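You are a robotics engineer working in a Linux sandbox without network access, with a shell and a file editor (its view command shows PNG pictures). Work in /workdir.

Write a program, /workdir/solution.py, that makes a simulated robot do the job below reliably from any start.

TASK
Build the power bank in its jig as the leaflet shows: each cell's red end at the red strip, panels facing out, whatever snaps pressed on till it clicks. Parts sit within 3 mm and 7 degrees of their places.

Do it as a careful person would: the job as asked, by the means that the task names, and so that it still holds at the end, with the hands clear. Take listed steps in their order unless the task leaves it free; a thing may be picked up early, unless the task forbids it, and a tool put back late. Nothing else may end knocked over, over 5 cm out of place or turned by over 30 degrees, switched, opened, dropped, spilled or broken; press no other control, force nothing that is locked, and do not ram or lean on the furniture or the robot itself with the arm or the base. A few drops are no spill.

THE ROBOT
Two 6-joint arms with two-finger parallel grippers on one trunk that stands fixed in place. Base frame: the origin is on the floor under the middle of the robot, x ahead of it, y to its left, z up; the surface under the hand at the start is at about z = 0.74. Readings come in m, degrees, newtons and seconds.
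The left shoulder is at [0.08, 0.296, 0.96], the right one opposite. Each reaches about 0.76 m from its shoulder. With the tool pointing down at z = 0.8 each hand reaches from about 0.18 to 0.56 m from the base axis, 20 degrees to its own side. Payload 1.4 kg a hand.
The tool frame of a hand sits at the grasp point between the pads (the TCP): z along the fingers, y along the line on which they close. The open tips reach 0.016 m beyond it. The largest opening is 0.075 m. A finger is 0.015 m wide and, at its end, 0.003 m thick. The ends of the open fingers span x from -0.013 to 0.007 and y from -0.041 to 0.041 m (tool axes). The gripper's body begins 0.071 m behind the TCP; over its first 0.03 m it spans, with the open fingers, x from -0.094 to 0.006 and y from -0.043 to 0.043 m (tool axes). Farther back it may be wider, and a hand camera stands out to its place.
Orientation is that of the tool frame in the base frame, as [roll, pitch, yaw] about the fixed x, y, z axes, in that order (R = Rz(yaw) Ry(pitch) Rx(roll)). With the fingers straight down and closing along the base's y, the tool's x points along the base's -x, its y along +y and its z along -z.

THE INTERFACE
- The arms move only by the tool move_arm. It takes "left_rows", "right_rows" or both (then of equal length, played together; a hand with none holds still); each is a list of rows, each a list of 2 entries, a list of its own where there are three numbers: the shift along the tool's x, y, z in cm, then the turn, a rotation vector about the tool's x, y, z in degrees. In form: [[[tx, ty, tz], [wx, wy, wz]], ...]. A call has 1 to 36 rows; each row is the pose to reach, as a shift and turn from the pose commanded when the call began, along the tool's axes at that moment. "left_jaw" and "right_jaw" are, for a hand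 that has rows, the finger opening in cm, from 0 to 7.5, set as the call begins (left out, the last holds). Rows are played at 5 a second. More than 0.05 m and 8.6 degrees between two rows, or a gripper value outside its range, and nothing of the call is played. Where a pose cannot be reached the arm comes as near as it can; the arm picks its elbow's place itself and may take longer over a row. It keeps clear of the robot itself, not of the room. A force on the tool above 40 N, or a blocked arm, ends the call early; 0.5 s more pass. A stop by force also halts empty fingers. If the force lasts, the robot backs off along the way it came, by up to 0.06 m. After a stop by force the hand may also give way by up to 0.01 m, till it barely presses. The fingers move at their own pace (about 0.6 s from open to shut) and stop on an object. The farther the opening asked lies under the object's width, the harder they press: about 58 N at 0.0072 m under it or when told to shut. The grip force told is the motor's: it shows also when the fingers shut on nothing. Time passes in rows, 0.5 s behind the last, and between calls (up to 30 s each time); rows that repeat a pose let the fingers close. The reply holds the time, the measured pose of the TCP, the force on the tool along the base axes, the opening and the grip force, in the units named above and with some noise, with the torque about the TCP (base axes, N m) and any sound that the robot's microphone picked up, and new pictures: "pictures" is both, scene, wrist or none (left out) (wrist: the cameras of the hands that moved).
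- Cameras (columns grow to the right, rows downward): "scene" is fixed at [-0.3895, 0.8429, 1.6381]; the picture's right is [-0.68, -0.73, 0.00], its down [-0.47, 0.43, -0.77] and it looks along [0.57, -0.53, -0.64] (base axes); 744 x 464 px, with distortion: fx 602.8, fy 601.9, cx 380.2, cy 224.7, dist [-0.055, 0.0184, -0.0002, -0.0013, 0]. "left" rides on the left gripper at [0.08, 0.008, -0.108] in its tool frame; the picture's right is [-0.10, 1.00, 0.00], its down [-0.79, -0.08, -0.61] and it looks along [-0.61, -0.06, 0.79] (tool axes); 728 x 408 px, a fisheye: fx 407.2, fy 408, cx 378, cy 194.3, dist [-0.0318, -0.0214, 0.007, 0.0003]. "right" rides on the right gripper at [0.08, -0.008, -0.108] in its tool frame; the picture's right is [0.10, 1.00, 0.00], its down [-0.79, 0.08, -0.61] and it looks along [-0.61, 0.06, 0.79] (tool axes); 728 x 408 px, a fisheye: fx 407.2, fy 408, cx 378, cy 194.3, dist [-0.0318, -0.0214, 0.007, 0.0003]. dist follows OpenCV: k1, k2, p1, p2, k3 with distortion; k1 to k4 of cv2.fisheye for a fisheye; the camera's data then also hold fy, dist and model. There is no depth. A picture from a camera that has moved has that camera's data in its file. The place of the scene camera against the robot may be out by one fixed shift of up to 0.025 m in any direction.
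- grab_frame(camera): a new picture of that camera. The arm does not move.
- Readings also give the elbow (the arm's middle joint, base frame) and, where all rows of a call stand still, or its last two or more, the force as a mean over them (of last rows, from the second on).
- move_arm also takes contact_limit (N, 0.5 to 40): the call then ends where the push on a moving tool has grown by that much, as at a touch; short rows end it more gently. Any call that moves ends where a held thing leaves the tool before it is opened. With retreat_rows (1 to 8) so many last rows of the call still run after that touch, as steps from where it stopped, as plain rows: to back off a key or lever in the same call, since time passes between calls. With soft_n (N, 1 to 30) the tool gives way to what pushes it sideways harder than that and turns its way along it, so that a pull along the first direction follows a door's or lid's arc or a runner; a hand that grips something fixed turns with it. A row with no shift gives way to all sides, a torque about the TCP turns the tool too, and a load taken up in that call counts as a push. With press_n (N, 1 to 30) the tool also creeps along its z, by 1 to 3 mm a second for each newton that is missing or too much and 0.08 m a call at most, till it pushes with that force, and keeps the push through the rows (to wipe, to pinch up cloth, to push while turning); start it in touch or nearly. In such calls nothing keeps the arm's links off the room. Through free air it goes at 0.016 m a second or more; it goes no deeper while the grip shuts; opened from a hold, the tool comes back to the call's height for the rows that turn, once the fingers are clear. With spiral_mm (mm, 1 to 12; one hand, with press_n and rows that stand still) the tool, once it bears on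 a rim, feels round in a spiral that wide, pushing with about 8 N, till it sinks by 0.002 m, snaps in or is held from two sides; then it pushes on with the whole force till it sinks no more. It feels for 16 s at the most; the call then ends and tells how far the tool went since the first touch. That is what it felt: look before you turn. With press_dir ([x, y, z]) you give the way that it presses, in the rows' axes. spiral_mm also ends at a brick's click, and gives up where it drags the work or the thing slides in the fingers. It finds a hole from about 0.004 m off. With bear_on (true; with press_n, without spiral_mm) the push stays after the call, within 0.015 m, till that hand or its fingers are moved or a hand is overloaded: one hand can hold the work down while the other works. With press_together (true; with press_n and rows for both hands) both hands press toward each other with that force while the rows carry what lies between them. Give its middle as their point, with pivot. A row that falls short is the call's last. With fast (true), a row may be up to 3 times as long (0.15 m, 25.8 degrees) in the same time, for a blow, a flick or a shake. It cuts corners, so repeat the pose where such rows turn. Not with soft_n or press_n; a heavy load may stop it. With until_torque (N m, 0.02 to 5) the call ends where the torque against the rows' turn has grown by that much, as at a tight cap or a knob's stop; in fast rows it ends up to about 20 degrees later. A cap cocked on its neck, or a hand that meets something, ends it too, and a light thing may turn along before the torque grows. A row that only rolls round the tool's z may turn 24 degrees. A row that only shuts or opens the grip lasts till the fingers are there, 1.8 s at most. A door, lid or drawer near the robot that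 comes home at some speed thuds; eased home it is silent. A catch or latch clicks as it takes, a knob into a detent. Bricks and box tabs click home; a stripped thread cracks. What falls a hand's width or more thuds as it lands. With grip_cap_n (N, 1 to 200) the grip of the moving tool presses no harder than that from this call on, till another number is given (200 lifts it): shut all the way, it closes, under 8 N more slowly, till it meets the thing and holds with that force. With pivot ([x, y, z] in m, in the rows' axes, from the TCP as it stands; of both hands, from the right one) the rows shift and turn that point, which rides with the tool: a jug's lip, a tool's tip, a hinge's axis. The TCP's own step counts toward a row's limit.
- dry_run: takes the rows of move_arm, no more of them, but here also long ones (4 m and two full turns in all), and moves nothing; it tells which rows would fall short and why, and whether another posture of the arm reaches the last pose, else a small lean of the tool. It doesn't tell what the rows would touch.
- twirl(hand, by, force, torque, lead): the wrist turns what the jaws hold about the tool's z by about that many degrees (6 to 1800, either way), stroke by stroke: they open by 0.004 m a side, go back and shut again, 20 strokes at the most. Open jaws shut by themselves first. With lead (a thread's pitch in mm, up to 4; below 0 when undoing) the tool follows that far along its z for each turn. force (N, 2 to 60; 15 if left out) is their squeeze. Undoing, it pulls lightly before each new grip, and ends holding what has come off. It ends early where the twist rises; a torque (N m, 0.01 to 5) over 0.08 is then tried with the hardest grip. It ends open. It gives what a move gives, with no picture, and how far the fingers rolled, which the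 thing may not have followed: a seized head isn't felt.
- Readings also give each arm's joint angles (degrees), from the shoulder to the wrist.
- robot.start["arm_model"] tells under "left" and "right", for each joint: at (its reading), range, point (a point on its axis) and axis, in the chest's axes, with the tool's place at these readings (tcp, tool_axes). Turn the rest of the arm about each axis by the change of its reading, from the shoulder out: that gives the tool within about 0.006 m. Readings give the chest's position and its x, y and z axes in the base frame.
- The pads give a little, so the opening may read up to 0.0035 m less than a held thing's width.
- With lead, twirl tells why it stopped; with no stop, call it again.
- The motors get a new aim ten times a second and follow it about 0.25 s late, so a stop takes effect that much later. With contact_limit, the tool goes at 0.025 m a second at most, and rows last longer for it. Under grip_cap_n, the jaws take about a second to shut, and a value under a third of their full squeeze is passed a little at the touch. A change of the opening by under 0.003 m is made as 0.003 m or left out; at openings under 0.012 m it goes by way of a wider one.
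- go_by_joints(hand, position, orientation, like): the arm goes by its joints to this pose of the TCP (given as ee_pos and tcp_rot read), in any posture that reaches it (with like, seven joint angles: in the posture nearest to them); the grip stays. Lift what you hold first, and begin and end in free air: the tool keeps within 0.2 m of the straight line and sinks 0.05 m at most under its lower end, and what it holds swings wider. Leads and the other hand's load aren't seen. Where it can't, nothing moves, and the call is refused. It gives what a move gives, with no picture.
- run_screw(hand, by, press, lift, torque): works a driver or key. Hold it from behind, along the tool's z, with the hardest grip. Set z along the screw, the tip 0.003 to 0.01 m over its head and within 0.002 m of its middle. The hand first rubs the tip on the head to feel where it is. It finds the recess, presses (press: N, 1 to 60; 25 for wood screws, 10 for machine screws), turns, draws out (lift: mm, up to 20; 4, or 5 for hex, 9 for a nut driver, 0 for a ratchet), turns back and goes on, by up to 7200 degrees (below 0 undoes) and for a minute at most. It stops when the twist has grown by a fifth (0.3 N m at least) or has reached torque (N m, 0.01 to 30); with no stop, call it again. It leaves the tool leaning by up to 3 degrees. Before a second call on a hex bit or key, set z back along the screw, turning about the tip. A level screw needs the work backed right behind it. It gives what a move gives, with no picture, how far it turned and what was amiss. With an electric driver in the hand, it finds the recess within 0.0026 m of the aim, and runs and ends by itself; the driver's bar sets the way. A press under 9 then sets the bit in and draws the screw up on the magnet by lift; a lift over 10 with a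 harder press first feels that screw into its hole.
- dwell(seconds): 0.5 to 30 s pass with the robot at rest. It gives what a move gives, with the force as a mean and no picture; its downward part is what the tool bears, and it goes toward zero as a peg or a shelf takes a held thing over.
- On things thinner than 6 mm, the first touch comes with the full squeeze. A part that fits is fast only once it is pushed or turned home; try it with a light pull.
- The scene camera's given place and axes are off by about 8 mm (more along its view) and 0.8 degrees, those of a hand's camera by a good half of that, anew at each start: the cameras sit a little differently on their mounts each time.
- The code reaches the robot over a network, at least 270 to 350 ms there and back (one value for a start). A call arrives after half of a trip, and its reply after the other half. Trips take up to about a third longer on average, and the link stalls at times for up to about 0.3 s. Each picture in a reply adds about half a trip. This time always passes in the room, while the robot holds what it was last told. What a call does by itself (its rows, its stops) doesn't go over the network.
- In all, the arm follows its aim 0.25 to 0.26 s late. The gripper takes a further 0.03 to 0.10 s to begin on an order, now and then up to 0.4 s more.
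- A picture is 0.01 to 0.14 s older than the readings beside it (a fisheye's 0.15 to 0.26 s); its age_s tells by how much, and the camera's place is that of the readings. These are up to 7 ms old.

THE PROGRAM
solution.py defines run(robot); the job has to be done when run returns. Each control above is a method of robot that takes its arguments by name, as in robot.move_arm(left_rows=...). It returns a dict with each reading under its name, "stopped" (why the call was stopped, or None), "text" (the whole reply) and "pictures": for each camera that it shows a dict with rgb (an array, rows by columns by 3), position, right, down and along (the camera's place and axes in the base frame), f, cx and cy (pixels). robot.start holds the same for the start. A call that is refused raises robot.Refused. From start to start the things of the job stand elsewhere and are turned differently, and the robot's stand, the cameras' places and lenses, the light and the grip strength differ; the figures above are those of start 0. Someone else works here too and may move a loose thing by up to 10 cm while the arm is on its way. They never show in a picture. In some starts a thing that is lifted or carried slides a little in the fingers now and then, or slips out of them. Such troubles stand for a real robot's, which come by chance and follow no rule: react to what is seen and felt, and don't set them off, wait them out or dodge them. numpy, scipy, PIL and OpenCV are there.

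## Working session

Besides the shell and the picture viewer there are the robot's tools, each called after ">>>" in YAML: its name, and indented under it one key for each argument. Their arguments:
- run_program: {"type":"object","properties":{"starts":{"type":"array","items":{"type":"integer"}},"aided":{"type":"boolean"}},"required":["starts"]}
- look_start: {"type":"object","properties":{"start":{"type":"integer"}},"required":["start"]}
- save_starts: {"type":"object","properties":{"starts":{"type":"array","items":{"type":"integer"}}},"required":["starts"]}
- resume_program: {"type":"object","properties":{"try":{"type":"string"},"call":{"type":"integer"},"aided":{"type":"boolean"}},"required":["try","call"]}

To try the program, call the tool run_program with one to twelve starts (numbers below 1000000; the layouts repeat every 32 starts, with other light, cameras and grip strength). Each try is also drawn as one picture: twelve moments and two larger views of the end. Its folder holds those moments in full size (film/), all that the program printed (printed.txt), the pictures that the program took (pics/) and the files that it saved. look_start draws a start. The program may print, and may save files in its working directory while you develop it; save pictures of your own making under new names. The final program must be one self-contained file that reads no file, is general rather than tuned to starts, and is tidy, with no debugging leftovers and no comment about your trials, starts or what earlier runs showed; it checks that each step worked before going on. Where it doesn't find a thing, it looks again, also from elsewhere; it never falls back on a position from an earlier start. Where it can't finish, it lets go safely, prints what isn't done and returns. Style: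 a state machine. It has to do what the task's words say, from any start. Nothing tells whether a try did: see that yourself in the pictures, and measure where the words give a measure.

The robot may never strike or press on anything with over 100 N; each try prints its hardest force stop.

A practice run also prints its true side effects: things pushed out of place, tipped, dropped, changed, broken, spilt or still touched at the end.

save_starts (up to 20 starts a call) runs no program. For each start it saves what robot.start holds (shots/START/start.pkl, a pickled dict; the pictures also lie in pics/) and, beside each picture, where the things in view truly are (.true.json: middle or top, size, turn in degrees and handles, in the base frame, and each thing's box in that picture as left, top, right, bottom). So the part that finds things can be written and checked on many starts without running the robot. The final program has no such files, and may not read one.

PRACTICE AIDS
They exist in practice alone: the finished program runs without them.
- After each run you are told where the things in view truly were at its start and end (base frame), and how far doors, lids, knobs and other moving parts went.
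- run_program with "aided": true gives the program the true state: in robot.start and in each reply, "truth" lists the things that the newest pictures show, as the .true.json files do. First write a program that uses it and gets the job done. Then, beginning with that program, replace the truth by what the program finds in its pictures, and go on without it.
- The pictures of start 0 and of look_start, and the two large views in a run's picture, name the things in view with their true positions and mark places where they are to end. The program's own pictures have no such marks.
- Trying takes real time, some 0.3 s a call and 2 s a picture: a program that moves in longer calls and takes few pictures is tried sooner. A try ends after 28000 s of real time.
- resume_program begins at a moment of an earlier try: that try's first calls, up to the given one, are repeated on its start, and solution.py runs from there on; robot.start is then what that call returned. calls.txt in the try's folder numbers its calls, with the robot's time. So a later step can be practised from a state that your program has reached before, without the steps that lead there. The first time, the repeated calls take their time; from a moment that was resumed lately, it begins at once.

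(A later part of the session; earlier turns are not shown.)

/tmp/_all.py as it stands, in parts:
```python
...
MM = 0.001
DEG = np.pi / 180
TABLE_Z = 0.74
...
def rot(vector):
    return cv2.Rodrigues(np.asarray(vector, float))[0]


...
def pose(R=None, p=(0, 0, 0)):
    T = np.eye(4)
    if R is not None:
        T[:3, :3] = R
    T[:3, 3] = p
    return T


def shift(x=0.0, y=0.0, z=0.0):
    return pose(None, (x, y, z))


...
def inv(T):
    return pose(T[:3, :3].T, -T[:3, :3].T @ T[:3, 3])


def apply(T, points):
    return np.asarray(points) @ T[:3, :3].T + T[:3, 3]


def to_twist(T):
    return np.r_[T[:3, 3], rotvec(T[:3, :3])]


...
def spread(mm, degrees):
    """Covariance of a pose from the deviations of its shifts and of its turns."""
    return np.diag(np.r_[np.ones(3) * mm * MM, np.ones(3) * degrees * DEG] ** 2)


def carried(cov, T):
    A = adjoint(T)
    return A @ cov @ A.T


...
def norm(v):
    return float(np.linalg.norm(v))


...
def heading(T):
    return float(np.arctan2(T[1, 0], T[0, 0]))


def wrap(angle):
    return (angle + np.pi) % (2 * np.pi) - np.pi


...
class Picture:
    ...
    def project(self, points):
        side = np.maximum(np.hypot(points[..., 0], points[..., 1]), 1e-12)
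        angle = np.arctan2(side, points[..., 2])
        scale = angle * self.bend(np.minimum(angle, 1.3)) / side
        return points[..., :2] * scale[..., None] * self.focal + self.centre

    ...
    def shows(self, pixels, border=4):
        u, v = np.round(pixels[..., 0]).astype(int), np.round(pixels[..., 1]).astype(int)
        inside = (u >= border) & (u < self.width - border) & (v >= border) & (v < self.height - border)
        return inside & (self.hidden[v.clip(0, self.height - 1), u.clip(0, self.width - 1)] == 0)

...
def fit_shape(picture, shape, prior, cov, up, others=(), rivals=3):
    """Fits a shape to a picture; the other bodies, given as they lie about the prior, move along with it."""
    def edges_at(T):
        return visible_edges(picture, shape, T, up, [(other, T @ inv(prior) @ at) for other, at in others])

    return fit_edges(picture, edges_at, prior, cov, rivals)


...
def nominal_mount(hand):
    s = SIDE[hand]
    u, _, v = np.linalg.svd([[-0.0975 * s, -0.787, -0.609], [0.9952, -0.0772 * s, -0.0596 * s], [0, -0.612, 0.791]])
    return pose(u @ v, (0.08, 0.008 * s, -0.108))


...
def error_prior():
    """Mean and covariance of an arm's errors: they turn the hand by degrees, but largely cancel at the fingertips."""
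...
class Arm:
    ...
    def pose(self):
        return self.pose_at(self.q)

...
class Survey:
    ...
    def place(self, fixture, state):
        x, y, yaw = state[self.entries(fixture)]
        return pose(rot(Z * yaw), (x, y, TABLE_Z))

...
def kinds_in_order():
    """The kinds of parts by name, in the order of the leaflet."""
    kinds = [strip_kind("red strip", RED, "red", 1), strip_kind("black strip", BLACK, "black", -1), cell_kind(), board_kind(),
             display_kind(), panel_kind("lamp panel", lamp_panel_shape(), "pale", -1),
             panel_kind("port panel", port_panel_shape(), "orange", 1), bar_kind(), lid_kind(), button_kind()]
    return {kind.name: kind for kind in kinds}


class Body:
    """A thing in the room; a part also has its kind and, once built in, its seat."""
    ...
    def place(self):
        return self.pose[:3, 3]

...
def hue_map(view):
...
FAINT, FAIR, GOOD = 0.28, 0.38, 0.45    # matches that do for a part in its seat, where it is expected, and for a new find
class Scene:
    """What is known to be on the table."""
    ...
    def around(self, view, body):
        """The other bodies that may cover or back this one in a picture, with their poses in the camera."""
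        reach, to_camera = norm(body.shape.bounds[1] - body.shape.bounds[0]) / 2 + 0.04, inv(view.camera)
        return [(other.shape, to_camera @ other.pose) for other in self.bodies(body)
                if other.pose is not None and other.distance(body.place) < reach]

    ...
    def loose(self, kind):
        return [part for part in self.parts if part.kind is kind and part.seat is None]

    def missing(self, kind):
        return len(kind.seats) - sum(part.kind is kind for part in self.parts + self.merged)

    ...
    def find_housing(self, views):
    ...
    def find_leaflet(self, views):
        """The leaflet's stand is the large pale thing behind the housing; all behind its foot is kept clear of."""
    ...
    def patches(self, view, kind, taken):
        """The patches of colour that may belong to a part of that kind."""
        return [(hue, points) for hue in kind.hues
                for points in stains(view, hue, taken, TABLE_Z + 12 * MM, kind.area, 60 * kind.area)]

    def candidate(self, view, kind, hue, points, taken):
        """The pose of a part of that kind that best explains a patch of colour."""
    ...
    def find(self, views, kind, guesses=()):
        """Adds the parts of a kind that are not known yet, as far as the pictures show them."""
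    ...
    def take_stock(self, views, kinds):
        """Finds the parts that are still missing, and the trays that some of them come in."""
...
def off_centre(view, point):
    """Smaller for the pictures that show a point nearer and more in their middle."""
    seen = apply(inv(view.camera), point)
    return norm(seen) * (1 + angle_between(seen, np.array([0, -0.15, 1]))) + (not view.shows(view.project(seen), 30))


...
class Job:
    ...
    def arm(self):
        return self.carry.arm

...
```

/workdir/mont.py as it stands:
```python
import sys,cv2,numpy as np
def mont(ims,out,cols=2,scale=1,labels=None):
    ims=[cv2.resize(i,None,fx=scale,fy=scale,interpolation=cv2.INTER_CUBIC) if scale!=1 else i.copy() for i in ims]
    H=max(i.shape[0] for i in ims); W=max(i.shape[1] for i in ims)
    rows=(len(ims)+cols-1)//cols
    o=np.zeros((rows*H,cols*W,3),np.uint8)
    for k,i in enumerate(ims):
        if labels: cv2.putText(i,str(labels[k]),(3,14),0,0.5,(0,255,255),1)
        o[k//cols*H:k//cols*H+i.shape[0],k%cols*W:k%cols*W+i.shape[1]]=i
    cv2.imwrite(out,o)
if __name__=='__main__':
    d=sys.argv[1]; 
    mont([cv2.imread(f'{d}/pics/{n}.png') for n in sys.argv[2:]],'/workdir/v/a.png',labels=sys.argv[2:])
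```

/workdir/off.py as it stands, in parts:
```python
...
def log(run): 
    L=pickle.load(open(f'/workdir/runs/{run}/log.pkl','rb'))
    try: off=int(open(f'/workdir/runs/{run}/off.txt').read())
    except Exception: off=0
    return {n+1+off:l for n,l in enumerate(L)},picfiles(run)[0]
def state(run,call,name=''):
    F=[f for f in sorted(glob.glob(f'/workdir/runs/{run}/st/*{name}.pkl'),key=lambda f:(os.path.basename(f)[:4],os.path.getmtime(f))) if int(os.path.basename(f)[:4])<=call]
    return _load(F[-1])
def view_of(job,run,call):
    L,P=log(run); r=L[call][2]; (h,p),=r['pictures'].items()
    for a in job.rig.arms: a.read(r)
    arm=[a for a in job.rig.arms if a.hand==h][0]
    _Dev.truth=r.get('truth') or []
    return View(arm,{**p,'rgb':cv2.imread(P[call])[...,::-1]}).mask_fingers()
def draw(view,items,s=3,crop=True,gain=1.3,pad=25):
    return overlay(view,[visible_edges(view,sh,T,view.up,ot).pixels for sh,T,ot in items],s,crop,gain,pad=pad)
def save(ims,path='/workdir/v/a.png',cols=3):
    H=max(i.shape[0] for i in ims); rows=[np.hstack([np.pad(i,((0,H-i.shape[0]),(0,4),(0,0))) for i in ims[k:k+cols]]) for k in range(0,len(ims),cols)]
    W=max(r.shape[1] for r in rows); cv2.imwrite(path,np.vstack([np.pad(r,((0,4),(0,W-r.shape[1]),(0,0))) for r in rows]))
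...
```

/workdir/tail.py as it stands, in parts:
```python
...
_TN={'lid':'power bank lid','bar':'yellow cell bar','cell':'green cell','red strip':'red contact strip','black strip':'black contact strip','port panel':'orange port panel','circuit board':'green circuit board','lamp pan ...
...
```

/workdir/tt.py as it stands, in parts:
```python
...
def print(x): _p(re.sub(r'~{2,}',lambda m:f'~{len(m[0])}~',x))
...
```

View /workdir/v/a.png

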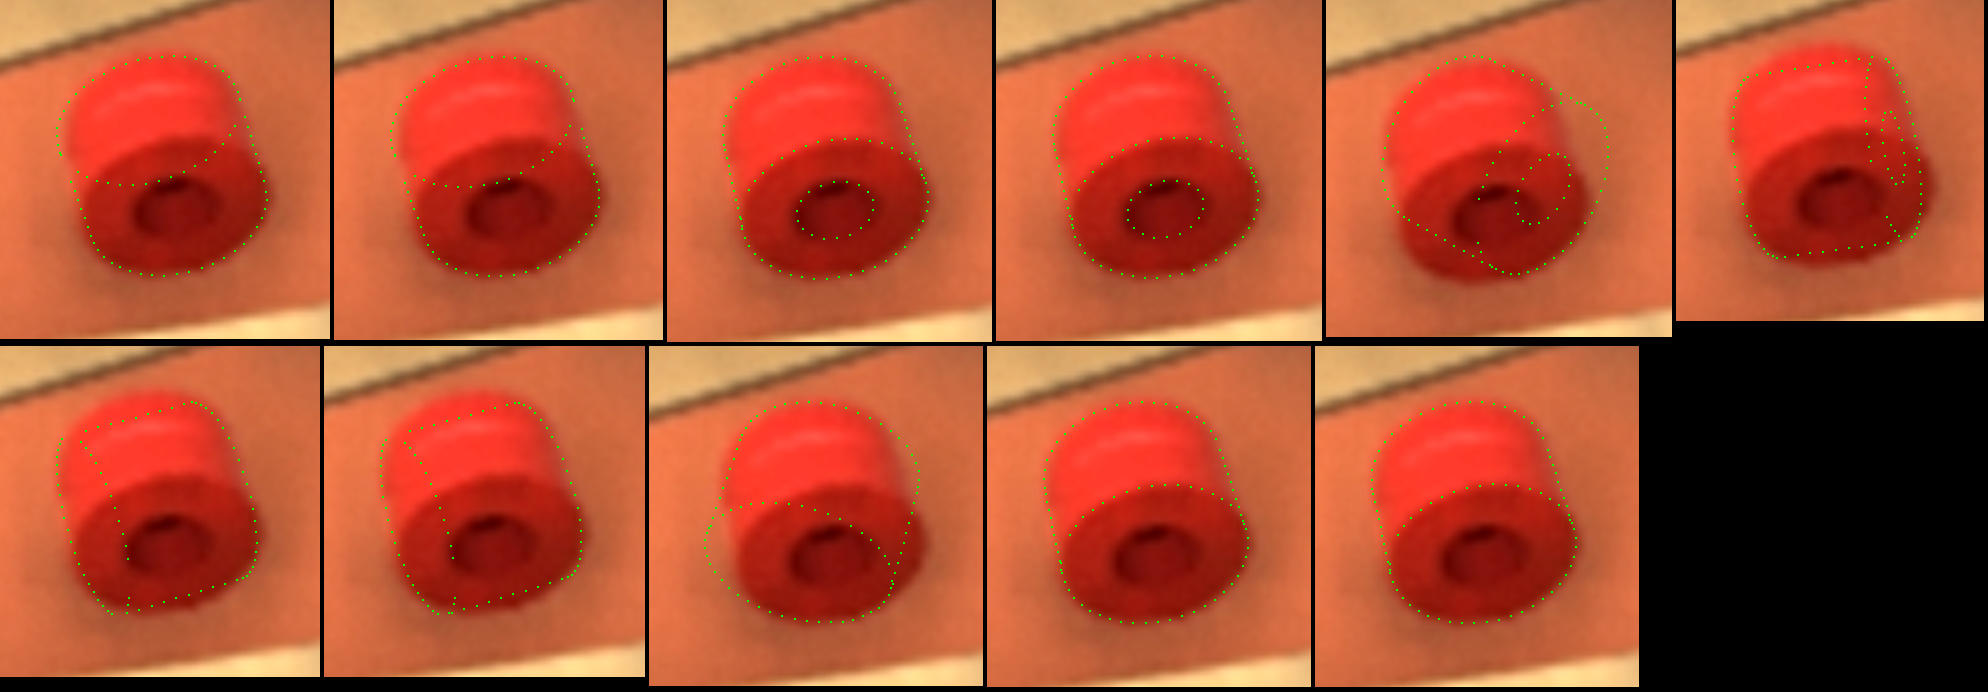

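```bash
cd /workdir; cat tbut.py | head -40; grep -h "inspect button\|inspect display" runs/034_*/trace.txt | cut -c1-170; python3 tt.py 034_start{64,74,67} | cut -c1-240 | grep -v "SNAP done\|IN open\|IN ~2~open" | head -70
```

```text
from tinsp import *
for run,n,l,m,t in cases('button',sys.argv[1:]):
    if run=='021_start21': continue
    j=state(run,n,'take'); v=view_of(j,run,n); p=j.part; p.shape=p.kind.shape; out=[]; t0=time.time()
    for rest,yaws in ((np.eye(4),[0]),(turn(Y,np.pi),[0]),(turn(Y,np.pi/2),range(0,360,30))):
        for y in yaws:
            T=pose(rot(Z*y*DEG),p.place)@rest
            b=Body(p.shape,T,p.kind,carried(spread(2,[3,3,12]),inv(rest))+along_ray(inv(v.camera)@T,5))
            j.scene.parts=[q for q in j.scene.parts if q is not p]
            out.append(j.scene.examine(v,b)[0])
    print(run,re.search(r' t\d+',l)[0],V(out[:2],2),'|',V(out[2:],2),f'{time.time()-t0:.1f}s')
[361] inspect display right c0.6 final r0 p15 at -3 0 15 open 41.0 true 576 -205 747 y156 t0 (est 576.1 -205.4 747.0) 2s
[519] inspect button right c2.2 final r0 p28 at 5 0 15 open 28.7 true 371 -338 753 y13 t0 (est 372.1 -337.8 753.2) 5s
[346] inspect display right c0.5 final r0 p8 at -1 0 15 open 41.0 true 543 -408 755 y-7 t0 (est 541.1 -406.8 755.1) 2s
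[497] inspect button right c2.8 final r-1 p32 at 7 -0 14 open 28.7 true 655 -328 747 y75 t90 (est 652.4 -329.7 746.4) 2s
[302] inspect display right c0.5 final r0 p8 at 1 -0 15 open 41.0 true 354 -188 747 y150 t0 (est 354.8 -188.3 747.1) 4s
[643] inspect button right c1.4 final r0 p21 at -4 0 15 open 28.7 true 493 -402 753 y86 t0 (est 494.5 -402.3 753.1) 5s
[431] inspect display left c2.0 final r0 p30 at -7 0 13 open 41.0 true 305 -68 747 y56 t0 (est 302.2 -68.3 747.2) 3s
[618] inspect button right c2.5 final r-10 p34 at 6 0 13 open 28.7 true 586 -159 753 y152 t0 (est 584.8 -160.0 753.1) 5s
[360] inspect display right c0.5 final r0 p8 at 1 -0 15 open 41.0 true 470 -401 755 y26 t0 (est 467.1 -402.3 755.9) 2s
[735] inspect button right c1.9 final r0 p28 at -5 0 15 open 28.7 true 592 -530 745 y-7 t0 (est 588.2 -530.2 745.1) 2s
[343] inspect display right c0.8 final r0 p15 at -3 0 15 open 41.0 true 558 -341 755 y-109 t0 (est 556.6 -339.3 755.0) 2s
[522] inspect button right c3.4 final r0 p35 at -6 0 15 open 28.7 true 305 -232 745 y92 t0 (est 306.8 -232.0 745.1) 3s
[388] inspect display right c1.4 final r0 p30 at -7 0 13 open 41.0 true 622 -358 747 y-66 t0 (est 624.4 -356.5 747.0) 1s
[551] inspect button right c1.9 final r0 p28 at -5 0 15 open 28.7 true 646 -160 745 y73 t0 (est 646.0 -159.8 745.0) 1s
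[325] inspect display right c1.4 final r0 p30 at 7 -0 13 open 41.0 true 396 -189 747 y-112 t0 (est 394.2 -187.6 747.2) 2s
[572] inspect button right c3.8 DETOUR r0 p0 at 0 0 14 open 28.7 true 483 -412 745 y77 t0 (est 480.6 -411.1 745.1) 3s
[593] inspect button left c0.6 final r0 p0 at 0 0 14 open 28.7 true 355 70 745 y-59 t0 (est 354.8 69.9 745.2) 4s
== 034_start64
[24] overview 417.9 89.8 740.0 trays 2 missing ['display'] 35s
[26]red_str l c0.8 r10 p0: -1.8,-4.9,10.3/10.8 ~4~1.8,-2.0,4.0/3.2 IN see0.72[-0.1 -0.6 0.4] done t=124
[53]black_s l c0.5 r0 p0: 1.1,3.9,8.7/9.1 ~4~0.8,-1.9,2.7/1.6 IN see0.58[0.3 -0.5 -0.9] done t=175
[123]cell l c0.8 r1 p-9: [134] ** DROPPED -16.2 8.2 52.0 6.9
[142] ** search -> plan setbacks 1.0
s SNAP cell s SNAP cell s SNAP cell s SNAP cell s SNAP cell s SNAP cell [312]circuit r c0.3 r0 p0: 2.4,-0.2,3.1/2.9 ~5~-0.9,-2.0,-1.9/-1.9 IN see0.50[-0.0 -0.8 -0.8] done t=672
[337] ** plan -> search setbacks 1.0 true 421 9 758 y-90 t0 
[359] ** search -> plan setbacks 1.0 true 421 9 758 y-90 t0 
[382]lamp_pa l c0.0 r0 p0: 0.2,1.1,8.4/8.2 ~2~-1.0,1.0,2.1/1.5 IN see0.80[-0.0 -1.3 2.5] done t=850
[405]port_pa r c0.2 r0 p0: -0.2,0.8,8.5/9.0 ~1.8,-0.1,4.0/4.0 IN ~2~see0.46[2.4 -1.0 1.2] done t=898
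s SNAP button 
== 034_start74
[24] overview 469.8 -10.2 740.0 trays 1 missing [] 50s
[26]red_str l c1.6 r15 p14: 0.7,-2.2,4.7/5.3 ~20~2.5,-2.5,4.5/5.0 OUT | -0.2,-1.8,4.3/4.8 ~20~3.1,-4.1,3.7/4.2 OUT | -0.4,-2.6,9.1/9.2 ~6~1.2,-1.5,4.4/3.5 IN see0.71[0.5 0.2 0.7] done t=232
[116]black_s l c0.6 r-5 p0: 2.0,4.2,7.0/8.6 ~4~0.8,-0.8,2.3/1.2 IN see0.69[0.2 -0.6 -0.3] done t=292
[143]cell r c1.1 r-1 p13: [154] ** DROPPED -3.3 4.3 52.0 -5.9
[156] ** search -> plan setbacks 1.0
s SNAP cell s SNAP cell s SNAP cell s SNAP cell s SNAP cell s SNAP cell [330]circuit r c0.3 r0 p0: 2.8,-0.1,3.5/3.6 ~7~-0.7,-2.1,-1.1/-1.0 IN see0.51[0.3 -0.6 -0.2] done t=713
[380] ** plan -> draw_near setbacks 0.0 true 501 -203 760 y-89 t0 
[394] ** draw_near -> plan setbacks 1.0 true 416 -215 759 y-88 t14 
[398]lamp_pa l c1.8 r14 p-13: 0.9,1.3,9.7/10.3 ~3~0.3,-1.8,1.3/1.4 IN see0.75[-0.5 -0.9 4.8] done t=853
[420] ** plan -> draw_near setbacks 0.0 true 473 -262 760 y-82 t0 
[423] ** draw_near -> search setbacks 1.0
[433] ** search -> plan setbacks 1.0
[435]port_pa r c0.2 r0 p0: -0.6,-0.1,6.2/6.5 ~0.1,-1.0,3.4/3.3 IN see0.50[0.4 -1.2 2.0] done t=934
[461]bar r c1.1 r-12 p13: -0.5,5.9,4.6/4.2 ~10~2.9,0.1,2.9/3.5 IN nosnap(r,p12) | -1.0,2.9,5.9/4.2 ~20~-0.2,2.0,5.5/4.7 OUT | -1.0,2.9,6.0/3.4 ~20~5.2,1.1,2.3/4.1 OUT [547] ** insert -> put_aside setbacks 3.0 true 455 7 773 y-90 t0 
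[547] ** put_aside -> put_down setbacks 3.0 true 455 7 773 y-90 t0 
[557]bar r c0.2 r0 p7: -0.8,5.5,3.7/3.0 ~6~1.1,1.9,3.2/1.7 IN nosnap(r,p9) | -1.4,3.8,3.1/2.0 ~20~5.0,-0.3,1.8/2.0 OUT | -1.0,3.5,1.6/1.3 ~20~-0.3,0.6,2.4/1.8 OUT [633] ** insert -> put_aside setbacks 6.5 true 454 34 774 y-89 t3 
[633] ** put_aside -> put_down setbacks 6.5 true 454 34 774 y-89 t3 
s SNAP button 
== 034_start67
[24] overview 419.4 -10.5 740.0 trays 2 missing ['display'] 35s
[28]red_str l c0.6 r0 p0: -0.5,-4.0,7.8/7.9 ~14~3.2,-1.9,2.6/2.0 IN see0.66[0.3 -0.2 0.7] done t=151
[63]black_s l c0.5 r0 p0: 0.7,3.4,8.7/9.1 ~3~-1.8,1.1,3.0/4.0 IN see0.50[-0.1 -0.5 0.4] done t=198
[111]cell l c0.8 r1 p6: [122] ** DROPPED -0.4 11.7 52.0 -15.5
[133] ** search -> plan setbacks 1.0
s SNAP cell s SNAP cell s SNAP cell s SNAP cell s SNAP cell s SNAP cell [307]circuit r c0.3 r0 p0: 0.5,1.3,2.0/2.3 ~9~-1.6,-2.1,-2.6/-2.6 IN see0.42[-0.2 -0.8 -0.3] done t=721
[335] ** plan -> search setbacks 1.0 true 420 -90 758 y-90 t0 
[386] ** search -> plan setbacks 1.0 true 420 -90 758 y-90 t0 
[386] ** plan -> search setbacks 2.0 true 420 -90 758 y-90 t0 
[437] ** search -> plan setbacks 2.0 true 420 -90 758 y-90 t0 
[437] ** plan -> search setbacks 3.0 true 420 -90 758 y-90 t0 
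[488] ** search -> plan setbacks 3.0 true 420 -90 758 y-90 t0 
[488] ** plan -> search setbacks 4.0 true 420 -90 758 y-90 t0 
[539] ** search -> plan setbacks 4.0 true 420 -90 758 y-90 t0 
[539] ** plan -> search setbacks 5.0 true 420 -90 758 y-90 t0 
[589] ** search -> plan setbacks 5.0 true 420 -90 758 y-90 t0 
[589] ** plan -> search setbacks 6.0 true 420 -90 758 y-90 t0 
[639] ** search -> plan setbacks 6.0 true 420 -90 758 y-90 t0 
[639] ** plan -> search setbacks 7.0 true 420 -90 758 y-90 t0 
[689] ** search -> plan setbacks 7.0 true 420 -90 758 y-90 t0 
[689] ** plan -> search setbacks 8.0 true 420 -90 758 y-90 t0 
[739] ** search -> plan setbacks 8.0 true 420 -90 758 y-90 t0 
[739] ** plan -> give_up setbacks 9.0 true 420 -90 758 y-90 t0 
[739] ** give_up -> finish setbacks 9.0 true 420 -90 758 y-90 t0 
```

```bash
cd /workdir; python3 show.py s=0.8 cols=3 crop=0,728,0,408 034_start74:15,17,19,21,23,380,396,398,422 ; awk -F'[][]' '$2>=378 && $2<=424' runs/034_start74/trace.txt | grep -v "fit \|rub\|settle" | cut -c1-200; cp v/a.png v/b.png; cat > t1.py <<'E'
from off import *
run='034_start67'
L,P=log(run)
job=state(run,336,'search'); sc=job.scene; k=job.kinds['display']
ims=[]
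for c in sorted(P):
    if not(c<=24 or 335<c<=386): continue
    v=view_of(job,run,c)
    t=[t for t in Dev.truth if 'display' in t['name']]
    p=np.array([0.301,-0.354,0.747]); s=apply(inv(v.camera),p); px=v.project(s)
    if s[2]<0.05 or not v.shows(px): continue
    taken=sc.taken(v,k.hues)
    pts=[(h,q) for h,q in sc.patches(v,k,taken) if norm(np.median(q,0)-p)<0.03]
    print(c,round(norm(s),2),[(t_['centre'],t_['yaw'],t_['tilt']) for t_ in t],taken[int(px[1]),int(px[0])],[(h,len(q),round(sc.candidate(v,k,h,q,taken)[1],2)) for h,q in pts])
    u,w=px.astype(int); im=np.pad(v.rgb,((60,60),(60,60),(0,0)))[w:w+120,u:u+120]; hm=np.pad(hue_map(v),60)[w:w+120,u:u+120]
    pal=np.array([(0,0,0),(0,255,0),(0,0,255),(255,0,0),(255,255,0),(255,128,0),(255,255,255),(80,80,80)],np.uint8)
    ims.append(cv2.resize(np.hstack([im,pal[hm]])[...,::-1],None,fx=2,fy=2))
save(ims,cols=3)
E
python3 t1.py
```

```text
[379]   grip 38.0 -> 37.9 F 0.1
[380] END release display done t=757
[380] ** plan -> draw_near setbacks 0.0 true 501 -203 760 y-89 t0 (est 503.3 -204.6 752.4)
[382]   reexamine 0.61 0.66 d -0.5 3.9 5.5 -0.1 0.7 -0.2 
[382]   reexamine 0.60 0.66 d -4.4 3.9 5.7 -0.3 17.8 -0.0 
[394] ** draw_near -> plan setbacks 1.0 true 416 -215 759 y-88 t14 (est 417.8 -227.5 753.0)
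[394] PLAN lamp_panel left c5.2 final r25 p-6 at 0 8 18 open 17.6 t=789 0s
[398]   reexamine 0.50 0.72 d 0.2 -0.3 -0.5 0.8 0.0 0.3 
[398] inspect lamp_panel left c1.8 final r14 p-13 at 0 0 17 open 17.6 true 416 -215 759 y-88 t14 (est 412.9 -215.9 759.1) 1s
[403]   grip 0.0 -> 2.9 F 59.1
[406]    gauge d 0.3 -1.1 0.2 -0.4 -0.2 0.1 true 414 -209 798 y-88 t20 (est 413.8 -207.7 799.5)
[409]    gauge d -0.4 1.8 0.1 0.7 0.3 -0.1 
[409]   measure True 1.0 2.8 27.4 1.3 0.2 -0.5 true 474 91 788 y89 t0 (est 472.9 90.5 788.9)
[411]    gauge d -0.0 -0.0 0.0 0.0 -0.0 0.0 
[411]   measure True 0.4 0.1 17.9 0.3 -0.0 -0.2 true 471 92 779 y90 t1 (est 470.1 91.3 779.5)
[412]   hop 0.0 0.0 -> 0.9 1.3 10.0 -0.2 ends 9.7 10.3 F [-0.8, 1.3, 2.5]
[417]   grip 14.9 -> 14.9 F 0.1
[420]   in_seat 0.75 0.77 d -0.5 -0.9 4.8 0.3 -0.9 -0.1 true 471 93 761 y90 t0 (est 468.4 91.1 767.0)
[420] END check lamp_panel done t=853
[420] ** plan -> draw_near setbacks 0.0 true 473 -262 760 y-82 t0 (est 504.2 -255.9 752.5)
[423] ** draw_near -> search setbacks 1.0 
6 0.72 [([0.301, -0.354, 0.747], 71.0, 0)] False []
8 0.66 [([0.301, -0.354, 0.747], 71.0, 0)] False [('pale', 165, np.float64(0.32))]
15 0.35 [([0.301, -0.354, 0.747], 71.0, 0)] False [('blue', 180, np.float64(0.46)), ('pale', 379, np.float64(0.46))]
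17 0.35 [([0.301, -0.354, 0.747], 71.0, 0)] False [('blue', 135, np.float64(0.4)), ('pale', 363, np.float64(0.4))]
344 0.52 [([0.301, -0.354, 0.747], 71.0, 0)] False [('pale', 249, np.float64(0.38))]
349 0.34 [([0.301, -0.354, 0.747], 71.0, 0)] False [('pale', 482, np.float64(0.4))]
363 0.27 [([0.301, -0.354, 0.747], 71.0, 0)] False [('pale', 597, np.float64(0.34))]
377 0.34 [([0.301, -0.354, 0.747], 71.0, 0)] False [('pale', 354, np.float64(0.35))]
```

View /workdir/v/b.png

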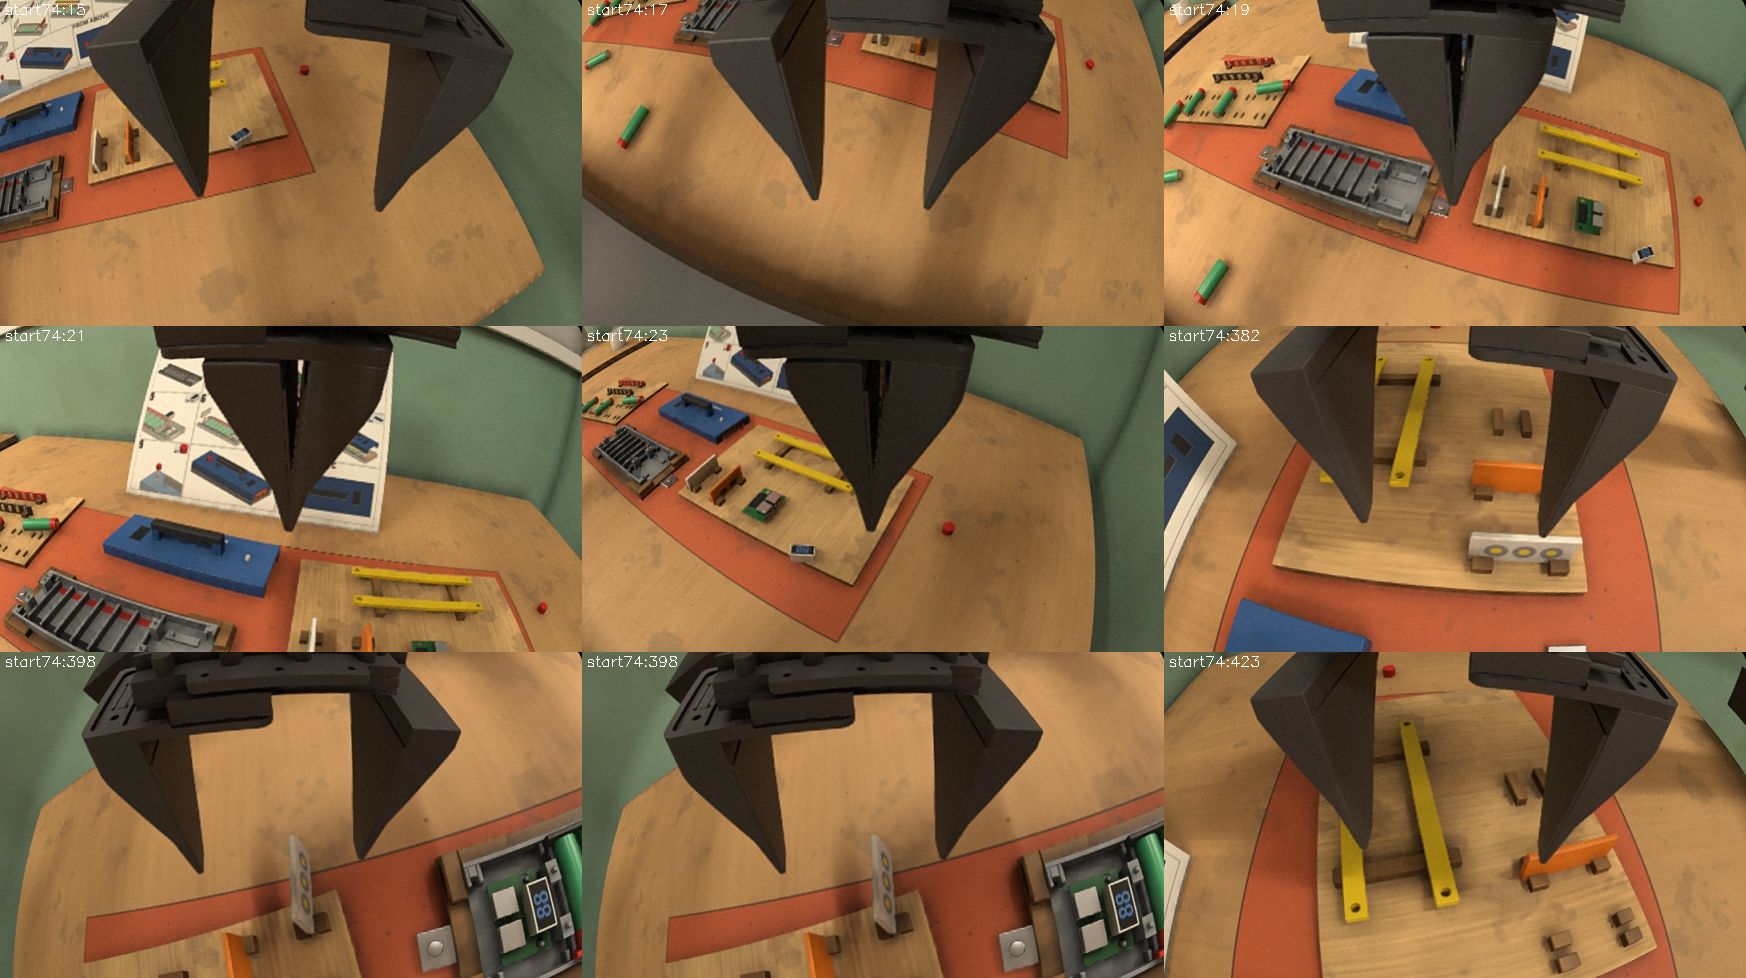

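View /workdir/v/a.png

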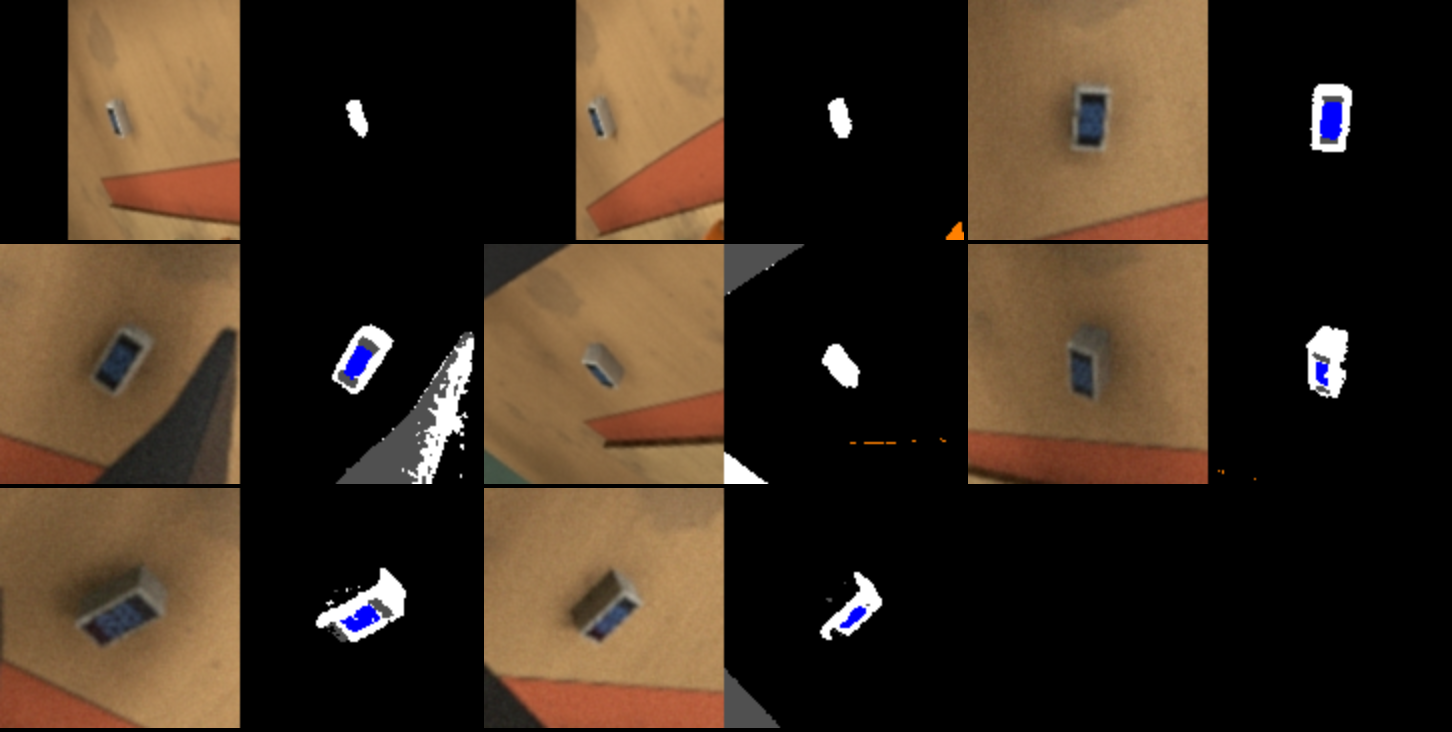

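```bash
cd /workdir; cat tfind.py; cat tail.py | head -80
```

```text
from off import *
import dev
def one(run):
    j=state(run,0,'overview') if glob.glob(f'runs/{run}/st/0000_overview.pkl') else None
    arms,Vs,tr=dev.ovviews(run)
    for v in Vs: v.__class__=View
    for a in arms.values(): a.__class__=Arm
    S=Scene(list(arms.values())); K=kinds_in_order(); t0=time.time()
    S.find_housing(Vs); S.find_leaflet(Vs); S.take_stock(Vs,K); out=[]
    for p in S.parts:
        d=min([(norm(p.place-x['centre']),x['yaw']) for x in tr if x['name']==_TN[p.kind.name]] or [(9,0)])
        flip='F' if p.kind.name in('lid','port panel','circuit board','lamp panel') and abs(wrap(heading(p.pose)-d[1]*DEG))>.5 else ''
        out.append(f"{p.kind.name[:4]}{d[0]*1e3:.0f}{flip}")
    print(run,f'{time.time()-t0:.0f}s',' '.join(out),'MISSING',[k.name for k in K.values() if S.missing(k)],flush=True)
from off import _TN
if __name__=='__main__':
    for r in sys.argv[1:]: one(dev.OV[int(r)])


# ================= development shim
import pickle as _pk, time as _time, os as _os, io as _io, sys as _sys
np.set_printoptions(precision=3, suppress=True, linewidth=170)
_U=np.r_[[1e3]*3,[1/DEG]*3]
_KNOWN=('ee_pos','tcp_rot','contact_force','ft_torque','width','gripper_force','joint angles','elbow','mean force','chest','joints allow','stops so far')
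_TN={'lid':'power bank lid','bar':'yellow cell bar','cell':'green cell','red strip':'red contact strip','black strip':'black contact strip','port panel':'orange port panel','circuit board':'green circuit board','lamp panel':'white lamp panel','display':'charge display','button':'red lamp button'}
class _Dev:
    n=0; log=None; lines=[]; truth=[]; job=None; last=None
def _say(*a):
    _Dev.lines.append(f'[{_Dev.n}] '+' '.join(map(str,a)))
    with open('trace.txt','a') as f: f.write(_Dev.lines[-1]+'\n')
def _v(x,d=1): return ' '.join(f'{v:.{d}f}' for v in np.ravel(x))
class _Robot:
    def __init__(s,robot): s._r=robot; s.start=robot.start; s.Refused=robot.Refused; _Dev.log=[]
    def __getattr__(s,name):
        def f(**k):
            r=getattr(s._r,name)(**k); _Dev.n+=1; _Dev.last=r; r['wall']=_time.time()
            _Dev.log.append((name,k,{**r,'pictures':{c:{a:b for a,b in p.items() if a!='rgb'} for c,p in (r.get('pictures') or {}).items()}}))
            if r.get('truth'): _Dev.truth=r['truth']
            x=[l for l in r['text'].split('\n') if not l.startswith('t:') and not any(w in l.split(':')[0] for w in _KNOWN) and 'picture' not in l and l.strip()]
            if x: _say('   !!',' / '.join(x)[:300])
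            return r
        return f
class _P(_pk.Pickler):
    def persistent_id(s,o):
        if isinstance(o,_Robot): return ('robot',)
        if isinstance(o,Kind): return ('kind',o.name)
        if isinstance(o,type) and globals().get(o.__name__) is o and o.__module__==Job.__module__: return ('cls',o.__name__)
        if isinstance(o,View) and not any(o is g[0] for g in getattr(_Dev.job,'glances',[])): return ('none',)
    def reducer_override(s,o):
        if type(o).__module__==Job.__module__ and not isinstance(o,type) and not callable(o): return (_os.path.basename.__call__ and __import__('copyreg').__newobj__ and __import__('copyreg')._reconstructor,(type(o),object,None),o.__dict__)
        return NotImplemented
class _UP(_pk.Unpickler):
    def persistent_load(s,p):
        return s.robot if p[0]=='robot' else s.kinds[p[1]] if p[0]=='kind' else globals()[p[1]] if p[0]=='cls' else None
def _dump(job,state):
    _os.makedirs('st',exist_ok=True)
    with open(f'st/{_Dev.n:04d}_{state}.pkl','wb') as f: _P(f).dump(job)
def _load(path,robot=None):
    u=_UP(open(path,'rb')); u.robot=robot; u.kinds=kinds_in_order(); return u.load()
def _true(part):
    c=[t for t in _Dev.truth if t['name']==_TN[part.kind.name]]
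    if not c: return ''
    t=min(c,key=lambda t:norm(part.place-t['centre']))
    return f"true {_v(np.array(t['centre'])*1e3,0)} y{t['yaw']:.0f} t{t['tilt']} (est {_v(part.place*1e3)})"
def _wrap(cls,name,after):
    old=getattr(cls,name,None)
    if old is None: return
    def new(self,*a,**k):
        r=old(self,*a,**k); after(self,r,*a,**k); return r
    new.__name__=name; setattr(cls,name,new)
def _state(name):
    old=getattr(Job,name)
    def new(self):
        _dump(self,name); t=_time.process_time(); r=old(self); _report(self,name,r,_time.process_time()-t); return r
    new.__name__=name; setattr(Job,name,new)
#TRACE
def run(robot):
    rb=_Robot(robot)
    try:
        if _RESUME:
            job=_load(_RESUME,rb); _Dev.n=int(_os.path.basename(_RESUME)[:4]); state=getattr(job,_os.path.basename(_RESUME)[5:-4])
        else:
            job=Job(rb); state=job.overview
        _Dev.job=job; _setup(job); job.run(state)
    finally:
        _pk.dump(_Dev.log,open('log.pkl','wb'))
```

```bash
cd /workdir; cat > tov.py <<'E'
from off import *
from off import _TN
def views_of(run):
    job=state(run,24,'choose'); L,P=log(run); Vs=[]; tr={}
    for a in job.rig.arms: a.errors=error_prior()[0]
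    for c in sorted(P):
        if c>24: break
        if c+1 in P and c+1<=24: continue
        Vs.append(view_of(job,run,c))
        for t in Dev.truth: tr[t['name'],tuple(np.round(t['centre'],2))]=t
    return job,Vs,list(tr.values())
def one(run):
    job,Vs,tr=views_of(run)
    S=Scene(job.rig.arms); K=kinds_in_order(); t0=time.time()
    S.find_housing(Vs); S.find_leaflet(Vs); S.take_stock(Vs,K); out=[]
    for p in S.parts:
        d=min([(norm(p.place-x['centre']),x['yaw'],x['tilt']) for x in tr if x['name']==_TN[p.kind.name]] or [(9,0,0)])
        flip='F' if p.kind.name in('lid','port panel','circuit board','lamp panel') and abs(wrap(heading(p.pose)-d[1]*DEG))>.5 else ''
        if p.kind.name in('button','display') and abs(np.arccos(p.pose[2,2].clip(-1,1))/DEG-d[2])>40: flip+='T'
        if d[0]>0.008 or flip: out.append(f"{p.kind.name[:7]}:{d[0]*1e3:.0f}{flip}")
    print(run,f'{time.time()-t0:.0f}s trays {len(S.trays)} views {len(Vs)}',' '.join(out),'MISSING',[k.name for k in K.values() if S.missing(k)],flush=True)
    return S,Vs,tr,K
if __name__=='__main__':
    from multiprocessing import Pool
    def f(r): one(r)
    with Pool(2) as p: p.map(f,[os.path.basename(r) for a in sys.argv[1:] for r in sorted(glob.glob('runs/'+a))],1)
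E
cat > t1.py <<'E'
from tov import *
job,Vs,tr=views_of('034_start74')
S=Scene(job.rig.arms); K=kinds_in_order()
S.find_housing(Vs); S.find_leaflet(Vs)
for name in "lid", "bar", "port panel": S.find(Vs,K[name])
for p in S.parts: print(p.kind.name,(p.place*1000).round(),round(heading(p.pose)/DEG),p.pose[2,2].round(2))
print([(t['name'],t['centre'],t['yaw']) for t in tr if 'bar' in t['name'] or 'panel' in t['name']])
shape,holders=S.tray_kinds[1]; ims=[]
for name,x,y,_ in holders:
    kind=K[name]
    for part in S.loose(kind):
        view = min(Vs, key=lambda view: off_centre(view, part.place))
        for twin in kind.twins:
            level = pose(rot(Z * heading(part.pose @ twin)), (*part.place[:2], TABLE_Z))
            tray = Body(shape, level @ shift(-x * MM, -y * MM))
            cov = carried(spread([3, 3, 5], 2), shift(x * MM, y * MM))
            fit = fit_shape(view, shape, inv(view.camera) @ tray.pose, cov, view.up, S.around(view, tray), 1)
            print(name,x,y,Vs.index(view),round(fit.merit,2),round(fit.score,2),fit.count,round(fit.cost,1))
            ims.append((fit.merit,draw(view,[(shape,fit.T,[]),(shape,inv(view.camera)@tray.pose,[])],s=1.5)))
save([i for _,i in sorted(ims,key=lambda e:-e[0])[:3]])
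E
python3 t1.py
```

```text
lid [624. -43. 759.] 87 1.0
bar [ 557. -316.  773.] 97 0.96
bar [ 595. -312.  779.] 100 0.94
port panel [ 500. -253.  758.] 91 1.0
[('white lamp panel', [0.501, -0.203, 0.76], -89.0), ('orange port panel', [0.502, -0.253, 0.76], -89.0), ('yellow cell bar', [0.579, -0.322, 0.758], -89.0), ('yellow cell bar', [0.627, -0.321, 0.758], -89.0)]
bar 5 75 8 0.09 0.19 602 22.1
bar 5 75 8 0.17 0.31 376 33.5
bar 5 75 8 0.04 0.09 900 11.4
bar 5 75 8 0.21 0.33 467 28.4
bar 5 123 8 0.04 0.11 900 16.7
bar 5 123 8 0.15 0.19 253 6.8
bar 5 123 8 0.06 0.12 886 13.0
bar 5 123 8 0.17 0.25 336 17.1
port panel -65 0 7 0.11 0.11 875 0.4
```

View /workdir/v/a.png

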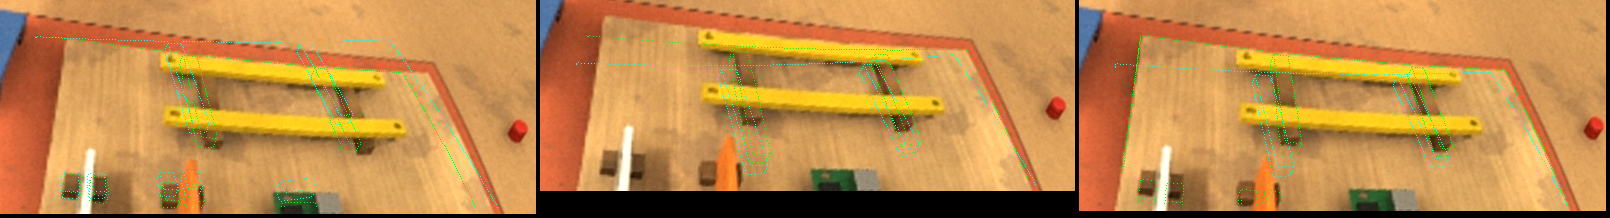

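```bash
cd /workdir; cat > t1.py <<'E'
from tov import *
job,Vs,tr=views_of('034_start74')
S=Scene(job.rig.arms); K=kinds_in_order()
S.find_housing(Vs); S.find_leaflet(Vs)
print([(s.arm.hand,[i for i,v in enumerate(Vs) if v.q is s.q]) for s in S.survey.sightings],(S.housing.place*1000).round())
for a in job.rig.arms: print((a.errors[:11]/DEG).round(1),(a.errors[11:]*1000).round(1))
old=Scene.examine
def ex(self,view,part,mm=1.0,least=FAIR):
    r=old(self,view,part,mm,least)
    if r[0]>0: print('  ',Vs.index(view),np.round(r,2),(part.place*1000).round(),round(heading(part.pose)/DEG),round(np.arccos(part.pose[2,2])/DEG))
    return r
Scene.examine=ex
S.find(Vs,K['bar'])
print('panel'); S.find(Vs,K['port panel'])
E
python3 t1.py; python3 tov.py '034_*'
```

```text
[('left', [3]), ('right', [7]), ('right', [5]), ('left', [0]), ('left', [2]), ('left', [4]), ('right', [9]), ('right', [8]), ('left', [1])] [470. -10. 740.]
[-0.5  0.3 -0.4  2.7  0.3  0.8  0.1  0.3  0.5  0.1 -0.9] [17.1  2.3  3. ]
[ 0.3  0.  -1.4 -0.9  2.  -1.2  0.1  0.3  0.5 -0.  -1.3] [-6.5  5.4 -2.6]
   7 [0.65 0.24] [ 574. -321.  760.] 92 4
   8 [0.57 0.37] [ 554. -315.  776.] 98 15
   3 [0.62 0.14] [ 556. -308.  778.] 100 15
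   7 [0.61 0.29] [ 552. -313.  784.] 99 8
   9 [0.45 0.3 ] [ 557. -323.  777.] 97 9
   8 [0.6  0.42] [ 557. -316.  773.] 97 16
   7 [0.57 0.2 ] [ 619. -320.  762.] 93 9
   8 [0.58 0.32] [ 595. -312.  779.] 100 19
   3 [0.61 0.13] [ 601. -304.  778.] 102 18
   7 [0.54 0.25] [ 595. -312.  785.] 100 11
   9 [0.39 0.18] [ 597. -317.  781.] 98 14
   8 [0.6  0.38] [ 595. -312.  779.] 100 20
panel
   2 [0.39 0.14] [ 493. -241.  759.] 85 10
   2 [0.56 0.14] [ 509. -271.  750.] -55 88
   2 [0.41 0.14] [ 509. -271.  750.] 115 92
   7 [0.2  0.34] [ 509. -271.  750.] -55 88
   2 [0.56 0.13] [ 509. -280.  743.] -15 80
   5 [0.16 0.14] [ 509. -280.  743.] -15 80
   9 [0.25 0.28] [ 509. -280.  743.] -15 80
   7 [0.17 0.33] [ 509. -280.  743.] -15 80
   3 [0.47 0.2 ] [ 501. -251.  759.] 90 3
   3 [0.3  0.15] [ 519. -280.  748.] 57 90
   3 [0.24 0.15] [ 517. -281.  748.] -129 90
   7 [0.48 0.28] [ 502. -253.  757.] 92 4
   2 [0.38 0.14] [ 497. -251.  752.] 91 5
   5 [0.61 0.23] [ 502. -252.  758.] 91 1
   9 [0.63 0.27] [ 505. -249.  754.] 92 2
   7 [0.5  0.29] [ 500. -253.  758.] 91 2
   5 [0.14 0.26] [ 423. -143.  758.] -93 0
   5 [0.12 0.17] [ 440. -127.  748.] -99 90
   5 [0.12 0.23] [ 470. -148.  758.] -80 0
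   5 [0.07 0.2 ] [ 494. -135.  748.] 81 90
   5 [0.06 0.12] [ 525. -124.  748.] -85 90
   5 [0.1  0.32] [ 442. -423.  758.] 178 0
   5 [0.04 0.3 ] [ 458. -429.  748.] -25 90
   5 [0.06 0.28] [ 469. -440.  748.] 1 90
   7 [0.11 0.18] [538. 141. 758.] 97 0
   7 [0.11 0.18] [529. 163. 748.] 80 90
   7 [0.04 0.17] [565. 157. 748.] -80 90
   7 [0.11 0.15] [631. 157. 758.] 99 0
   7 [0.08 0.14] [646. 178. 748.] -109 90
   7 [0.07 0.14] [645. 170. 748.] -81 90
   8 [0.11 0.27] [518. 128. 758.] -81 0
   8 [0.03 0.22] [553. 163. 748.] 67 90
   8 [0.09 0.22] [557. 152. 748.] -81 90
   8 [0.13 0.21] [620. 146. 758.] 98 0
   8 [0.13 0.17] [652. 179. 748.] 71 90
   8 [0.06 0.17] [658. 169. 748.] -80 90
   9 [0.08 0.23] [ 423. -157.  758.] -89 0
   9 [0.13 0.18] [ 432. -134.  748.] 97 90
   9 [0.09 0.1 ] [ 440. -118.  748.] -34 90
   9 [0.07 0.13] [ 514. -124.  748.] -71 90
   9 [0.12 0.09] [ 503. -117.  748.] -13 90
034_start64 36s trays 2 views 10  MISSING ['display']
034_start65 39s trays 2 views 10  MISSING []
034_start67 34s trays 2 views 10 bar:13 MISSING ['display']
034_start66 37s trays 2 views 10 display:3T button:3T MISSING []
034_start69 32s trays 2 views 10 display:1T MISSING []
034_start70 38s trays 2 views 10 bar:8 display:2T MISSING []
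034_start76 39s trays 2 views 10 button:4T MISSING ['display']
034_start74 49s trays 1 views 10 bar:27 bar:28 port pa:8F circuit:20 display:8 lamp pa:8F MISSING []
034_start81 31s trays 2 views 10 bar:15 MISSING []
034_start84 39s trays 2 views 10  MISSING ['display']
034_start86 26s trays 2 views 10 red str:21 MISSING ['display']multiprocessing.pool.RemoteTraceback: 
"""
Traceback (most recent call last):
  File "/workdir/tov.py", line 25, in f
    def f(r): one(r)
              ~~~^^^
  File "/workdir/tov.py", line 13, in one
    job,Vs,tr=views_of(run)
              ~~~~~~~~^^^^^
  File "/workdir/tov.py", line 4, in views_of
    job=state(run,24,'choose'); L,P=log(run); Vs=[]; tr={}
  File "/workdir/off.py", line 17, in state
    return _load(F[-1])
                 ~^^^^
IndexError: list index out of range
"""

The above exception was the direct cause of the following exception:

Traceback (most recent call last):
  File "/workdir/tov.py", line 26, in <module>
    with Pool(2) as p: p.map(f,[os.path.basename(r) for a in sys.argv[1:] for r in sorted(glob.glob('runs/'+a))],1)
                       ~~~~~^^^^^^^^^^^^^^^^^^^^^^^^^^^^^^^^^^^^^^^^^^^^^^^^^^^^^^^^^^^^^^^^^^^^^^^^^^^^^^^^^^^^^^^
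IndexError: list index out of range
```

```bash
cd /workdir; sed -i "s/job=state(run,24,'choose'); L,P=log(run); Vs=\[\]; tr={}/N=int(open(f'runs\/{run}\/trace.txt').read().split('] overview')[0].split('[')[-1]); job=state(run,N,'choose'); L,P=log(run); Vs=[]; tr={}/; s/if c>24: break/if c>N: break/; s/c+1<=24/c+1<=N/" tov.py; cat > t1.py <<'E'
from tov import *
job,Vs,tr=views_of('034_start74')
S=Scene(job.rig.arms); K=kinds_in_order()
S.find_housing(Vs); S.find_leaflet(Vs)
for a in job.rig.arms: print(V(to_twist(inv(nominal_mount(a.hand))@a.mount)*U))
ims=[]
for i in 7,8,9:
    v=Vs[i]; items=[(S.housing.shape,inv(v.camera)@S.housing.pose,[])]
    for t in tr:
        if 'bar' in t['name']:
            T=inv(v.camera)@pose(rot(Z*t['yaw']*DEG),t['centre']); items.append((K['bar'].shape,T,[]))
            for cov in spread(4,1),spread(6,8):
                f=fit_shape(v,K['bar'].shape,T,cov,v.up); print(i,round(f.score,2),f.count,V(to_twist(inv(T)@f.T)*U))
    ims.append(draw(v,items,s=2))
save(ims,cols=1)
E
python3 t1.py
```

```text
-0.1 3.4 -9.3 -0.2 0.1 0.4
4.4 -1.7 6.4 0.3 0.1 -0.0
7 0.49 277 -0.6 -4.1 0.7 1.2 0.3 0.2
7 0.49 275 -1.3 -6.4 3.4 3.7 1.5 1.2
7 0.45 275 -0.7 -4.5 0.9 1.8 0.2 0.2
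7 0.42 275 -1.6 -8.0 4.1 8.8 1.7 1.6
8 0.51 273 1.2 -3.6 -0.4 0.5 0.4 0.2
8 0.5 283 -3.0 -13.4 7.7 19.1 3.8 2.7
8 0.47 274 0.7 -4.6 0.7 2.1 0.4 0.2
8 0.5 281 -4.0 -18.3 10.2 21.9 4.9 4.1
9 0.39 251 3.7 -6.6 2.2 2.8 -0.2 -0.7
9 0.42 269 2.4 -10.2 6.3 10.5 -4.5 -4.0
9 0.35 154 2.8 -6.0 -0.8 2.0 1.1 -0.9
9 0.44 153 4.1 -7.0 1.1 15.8 0.6 -1.3
```

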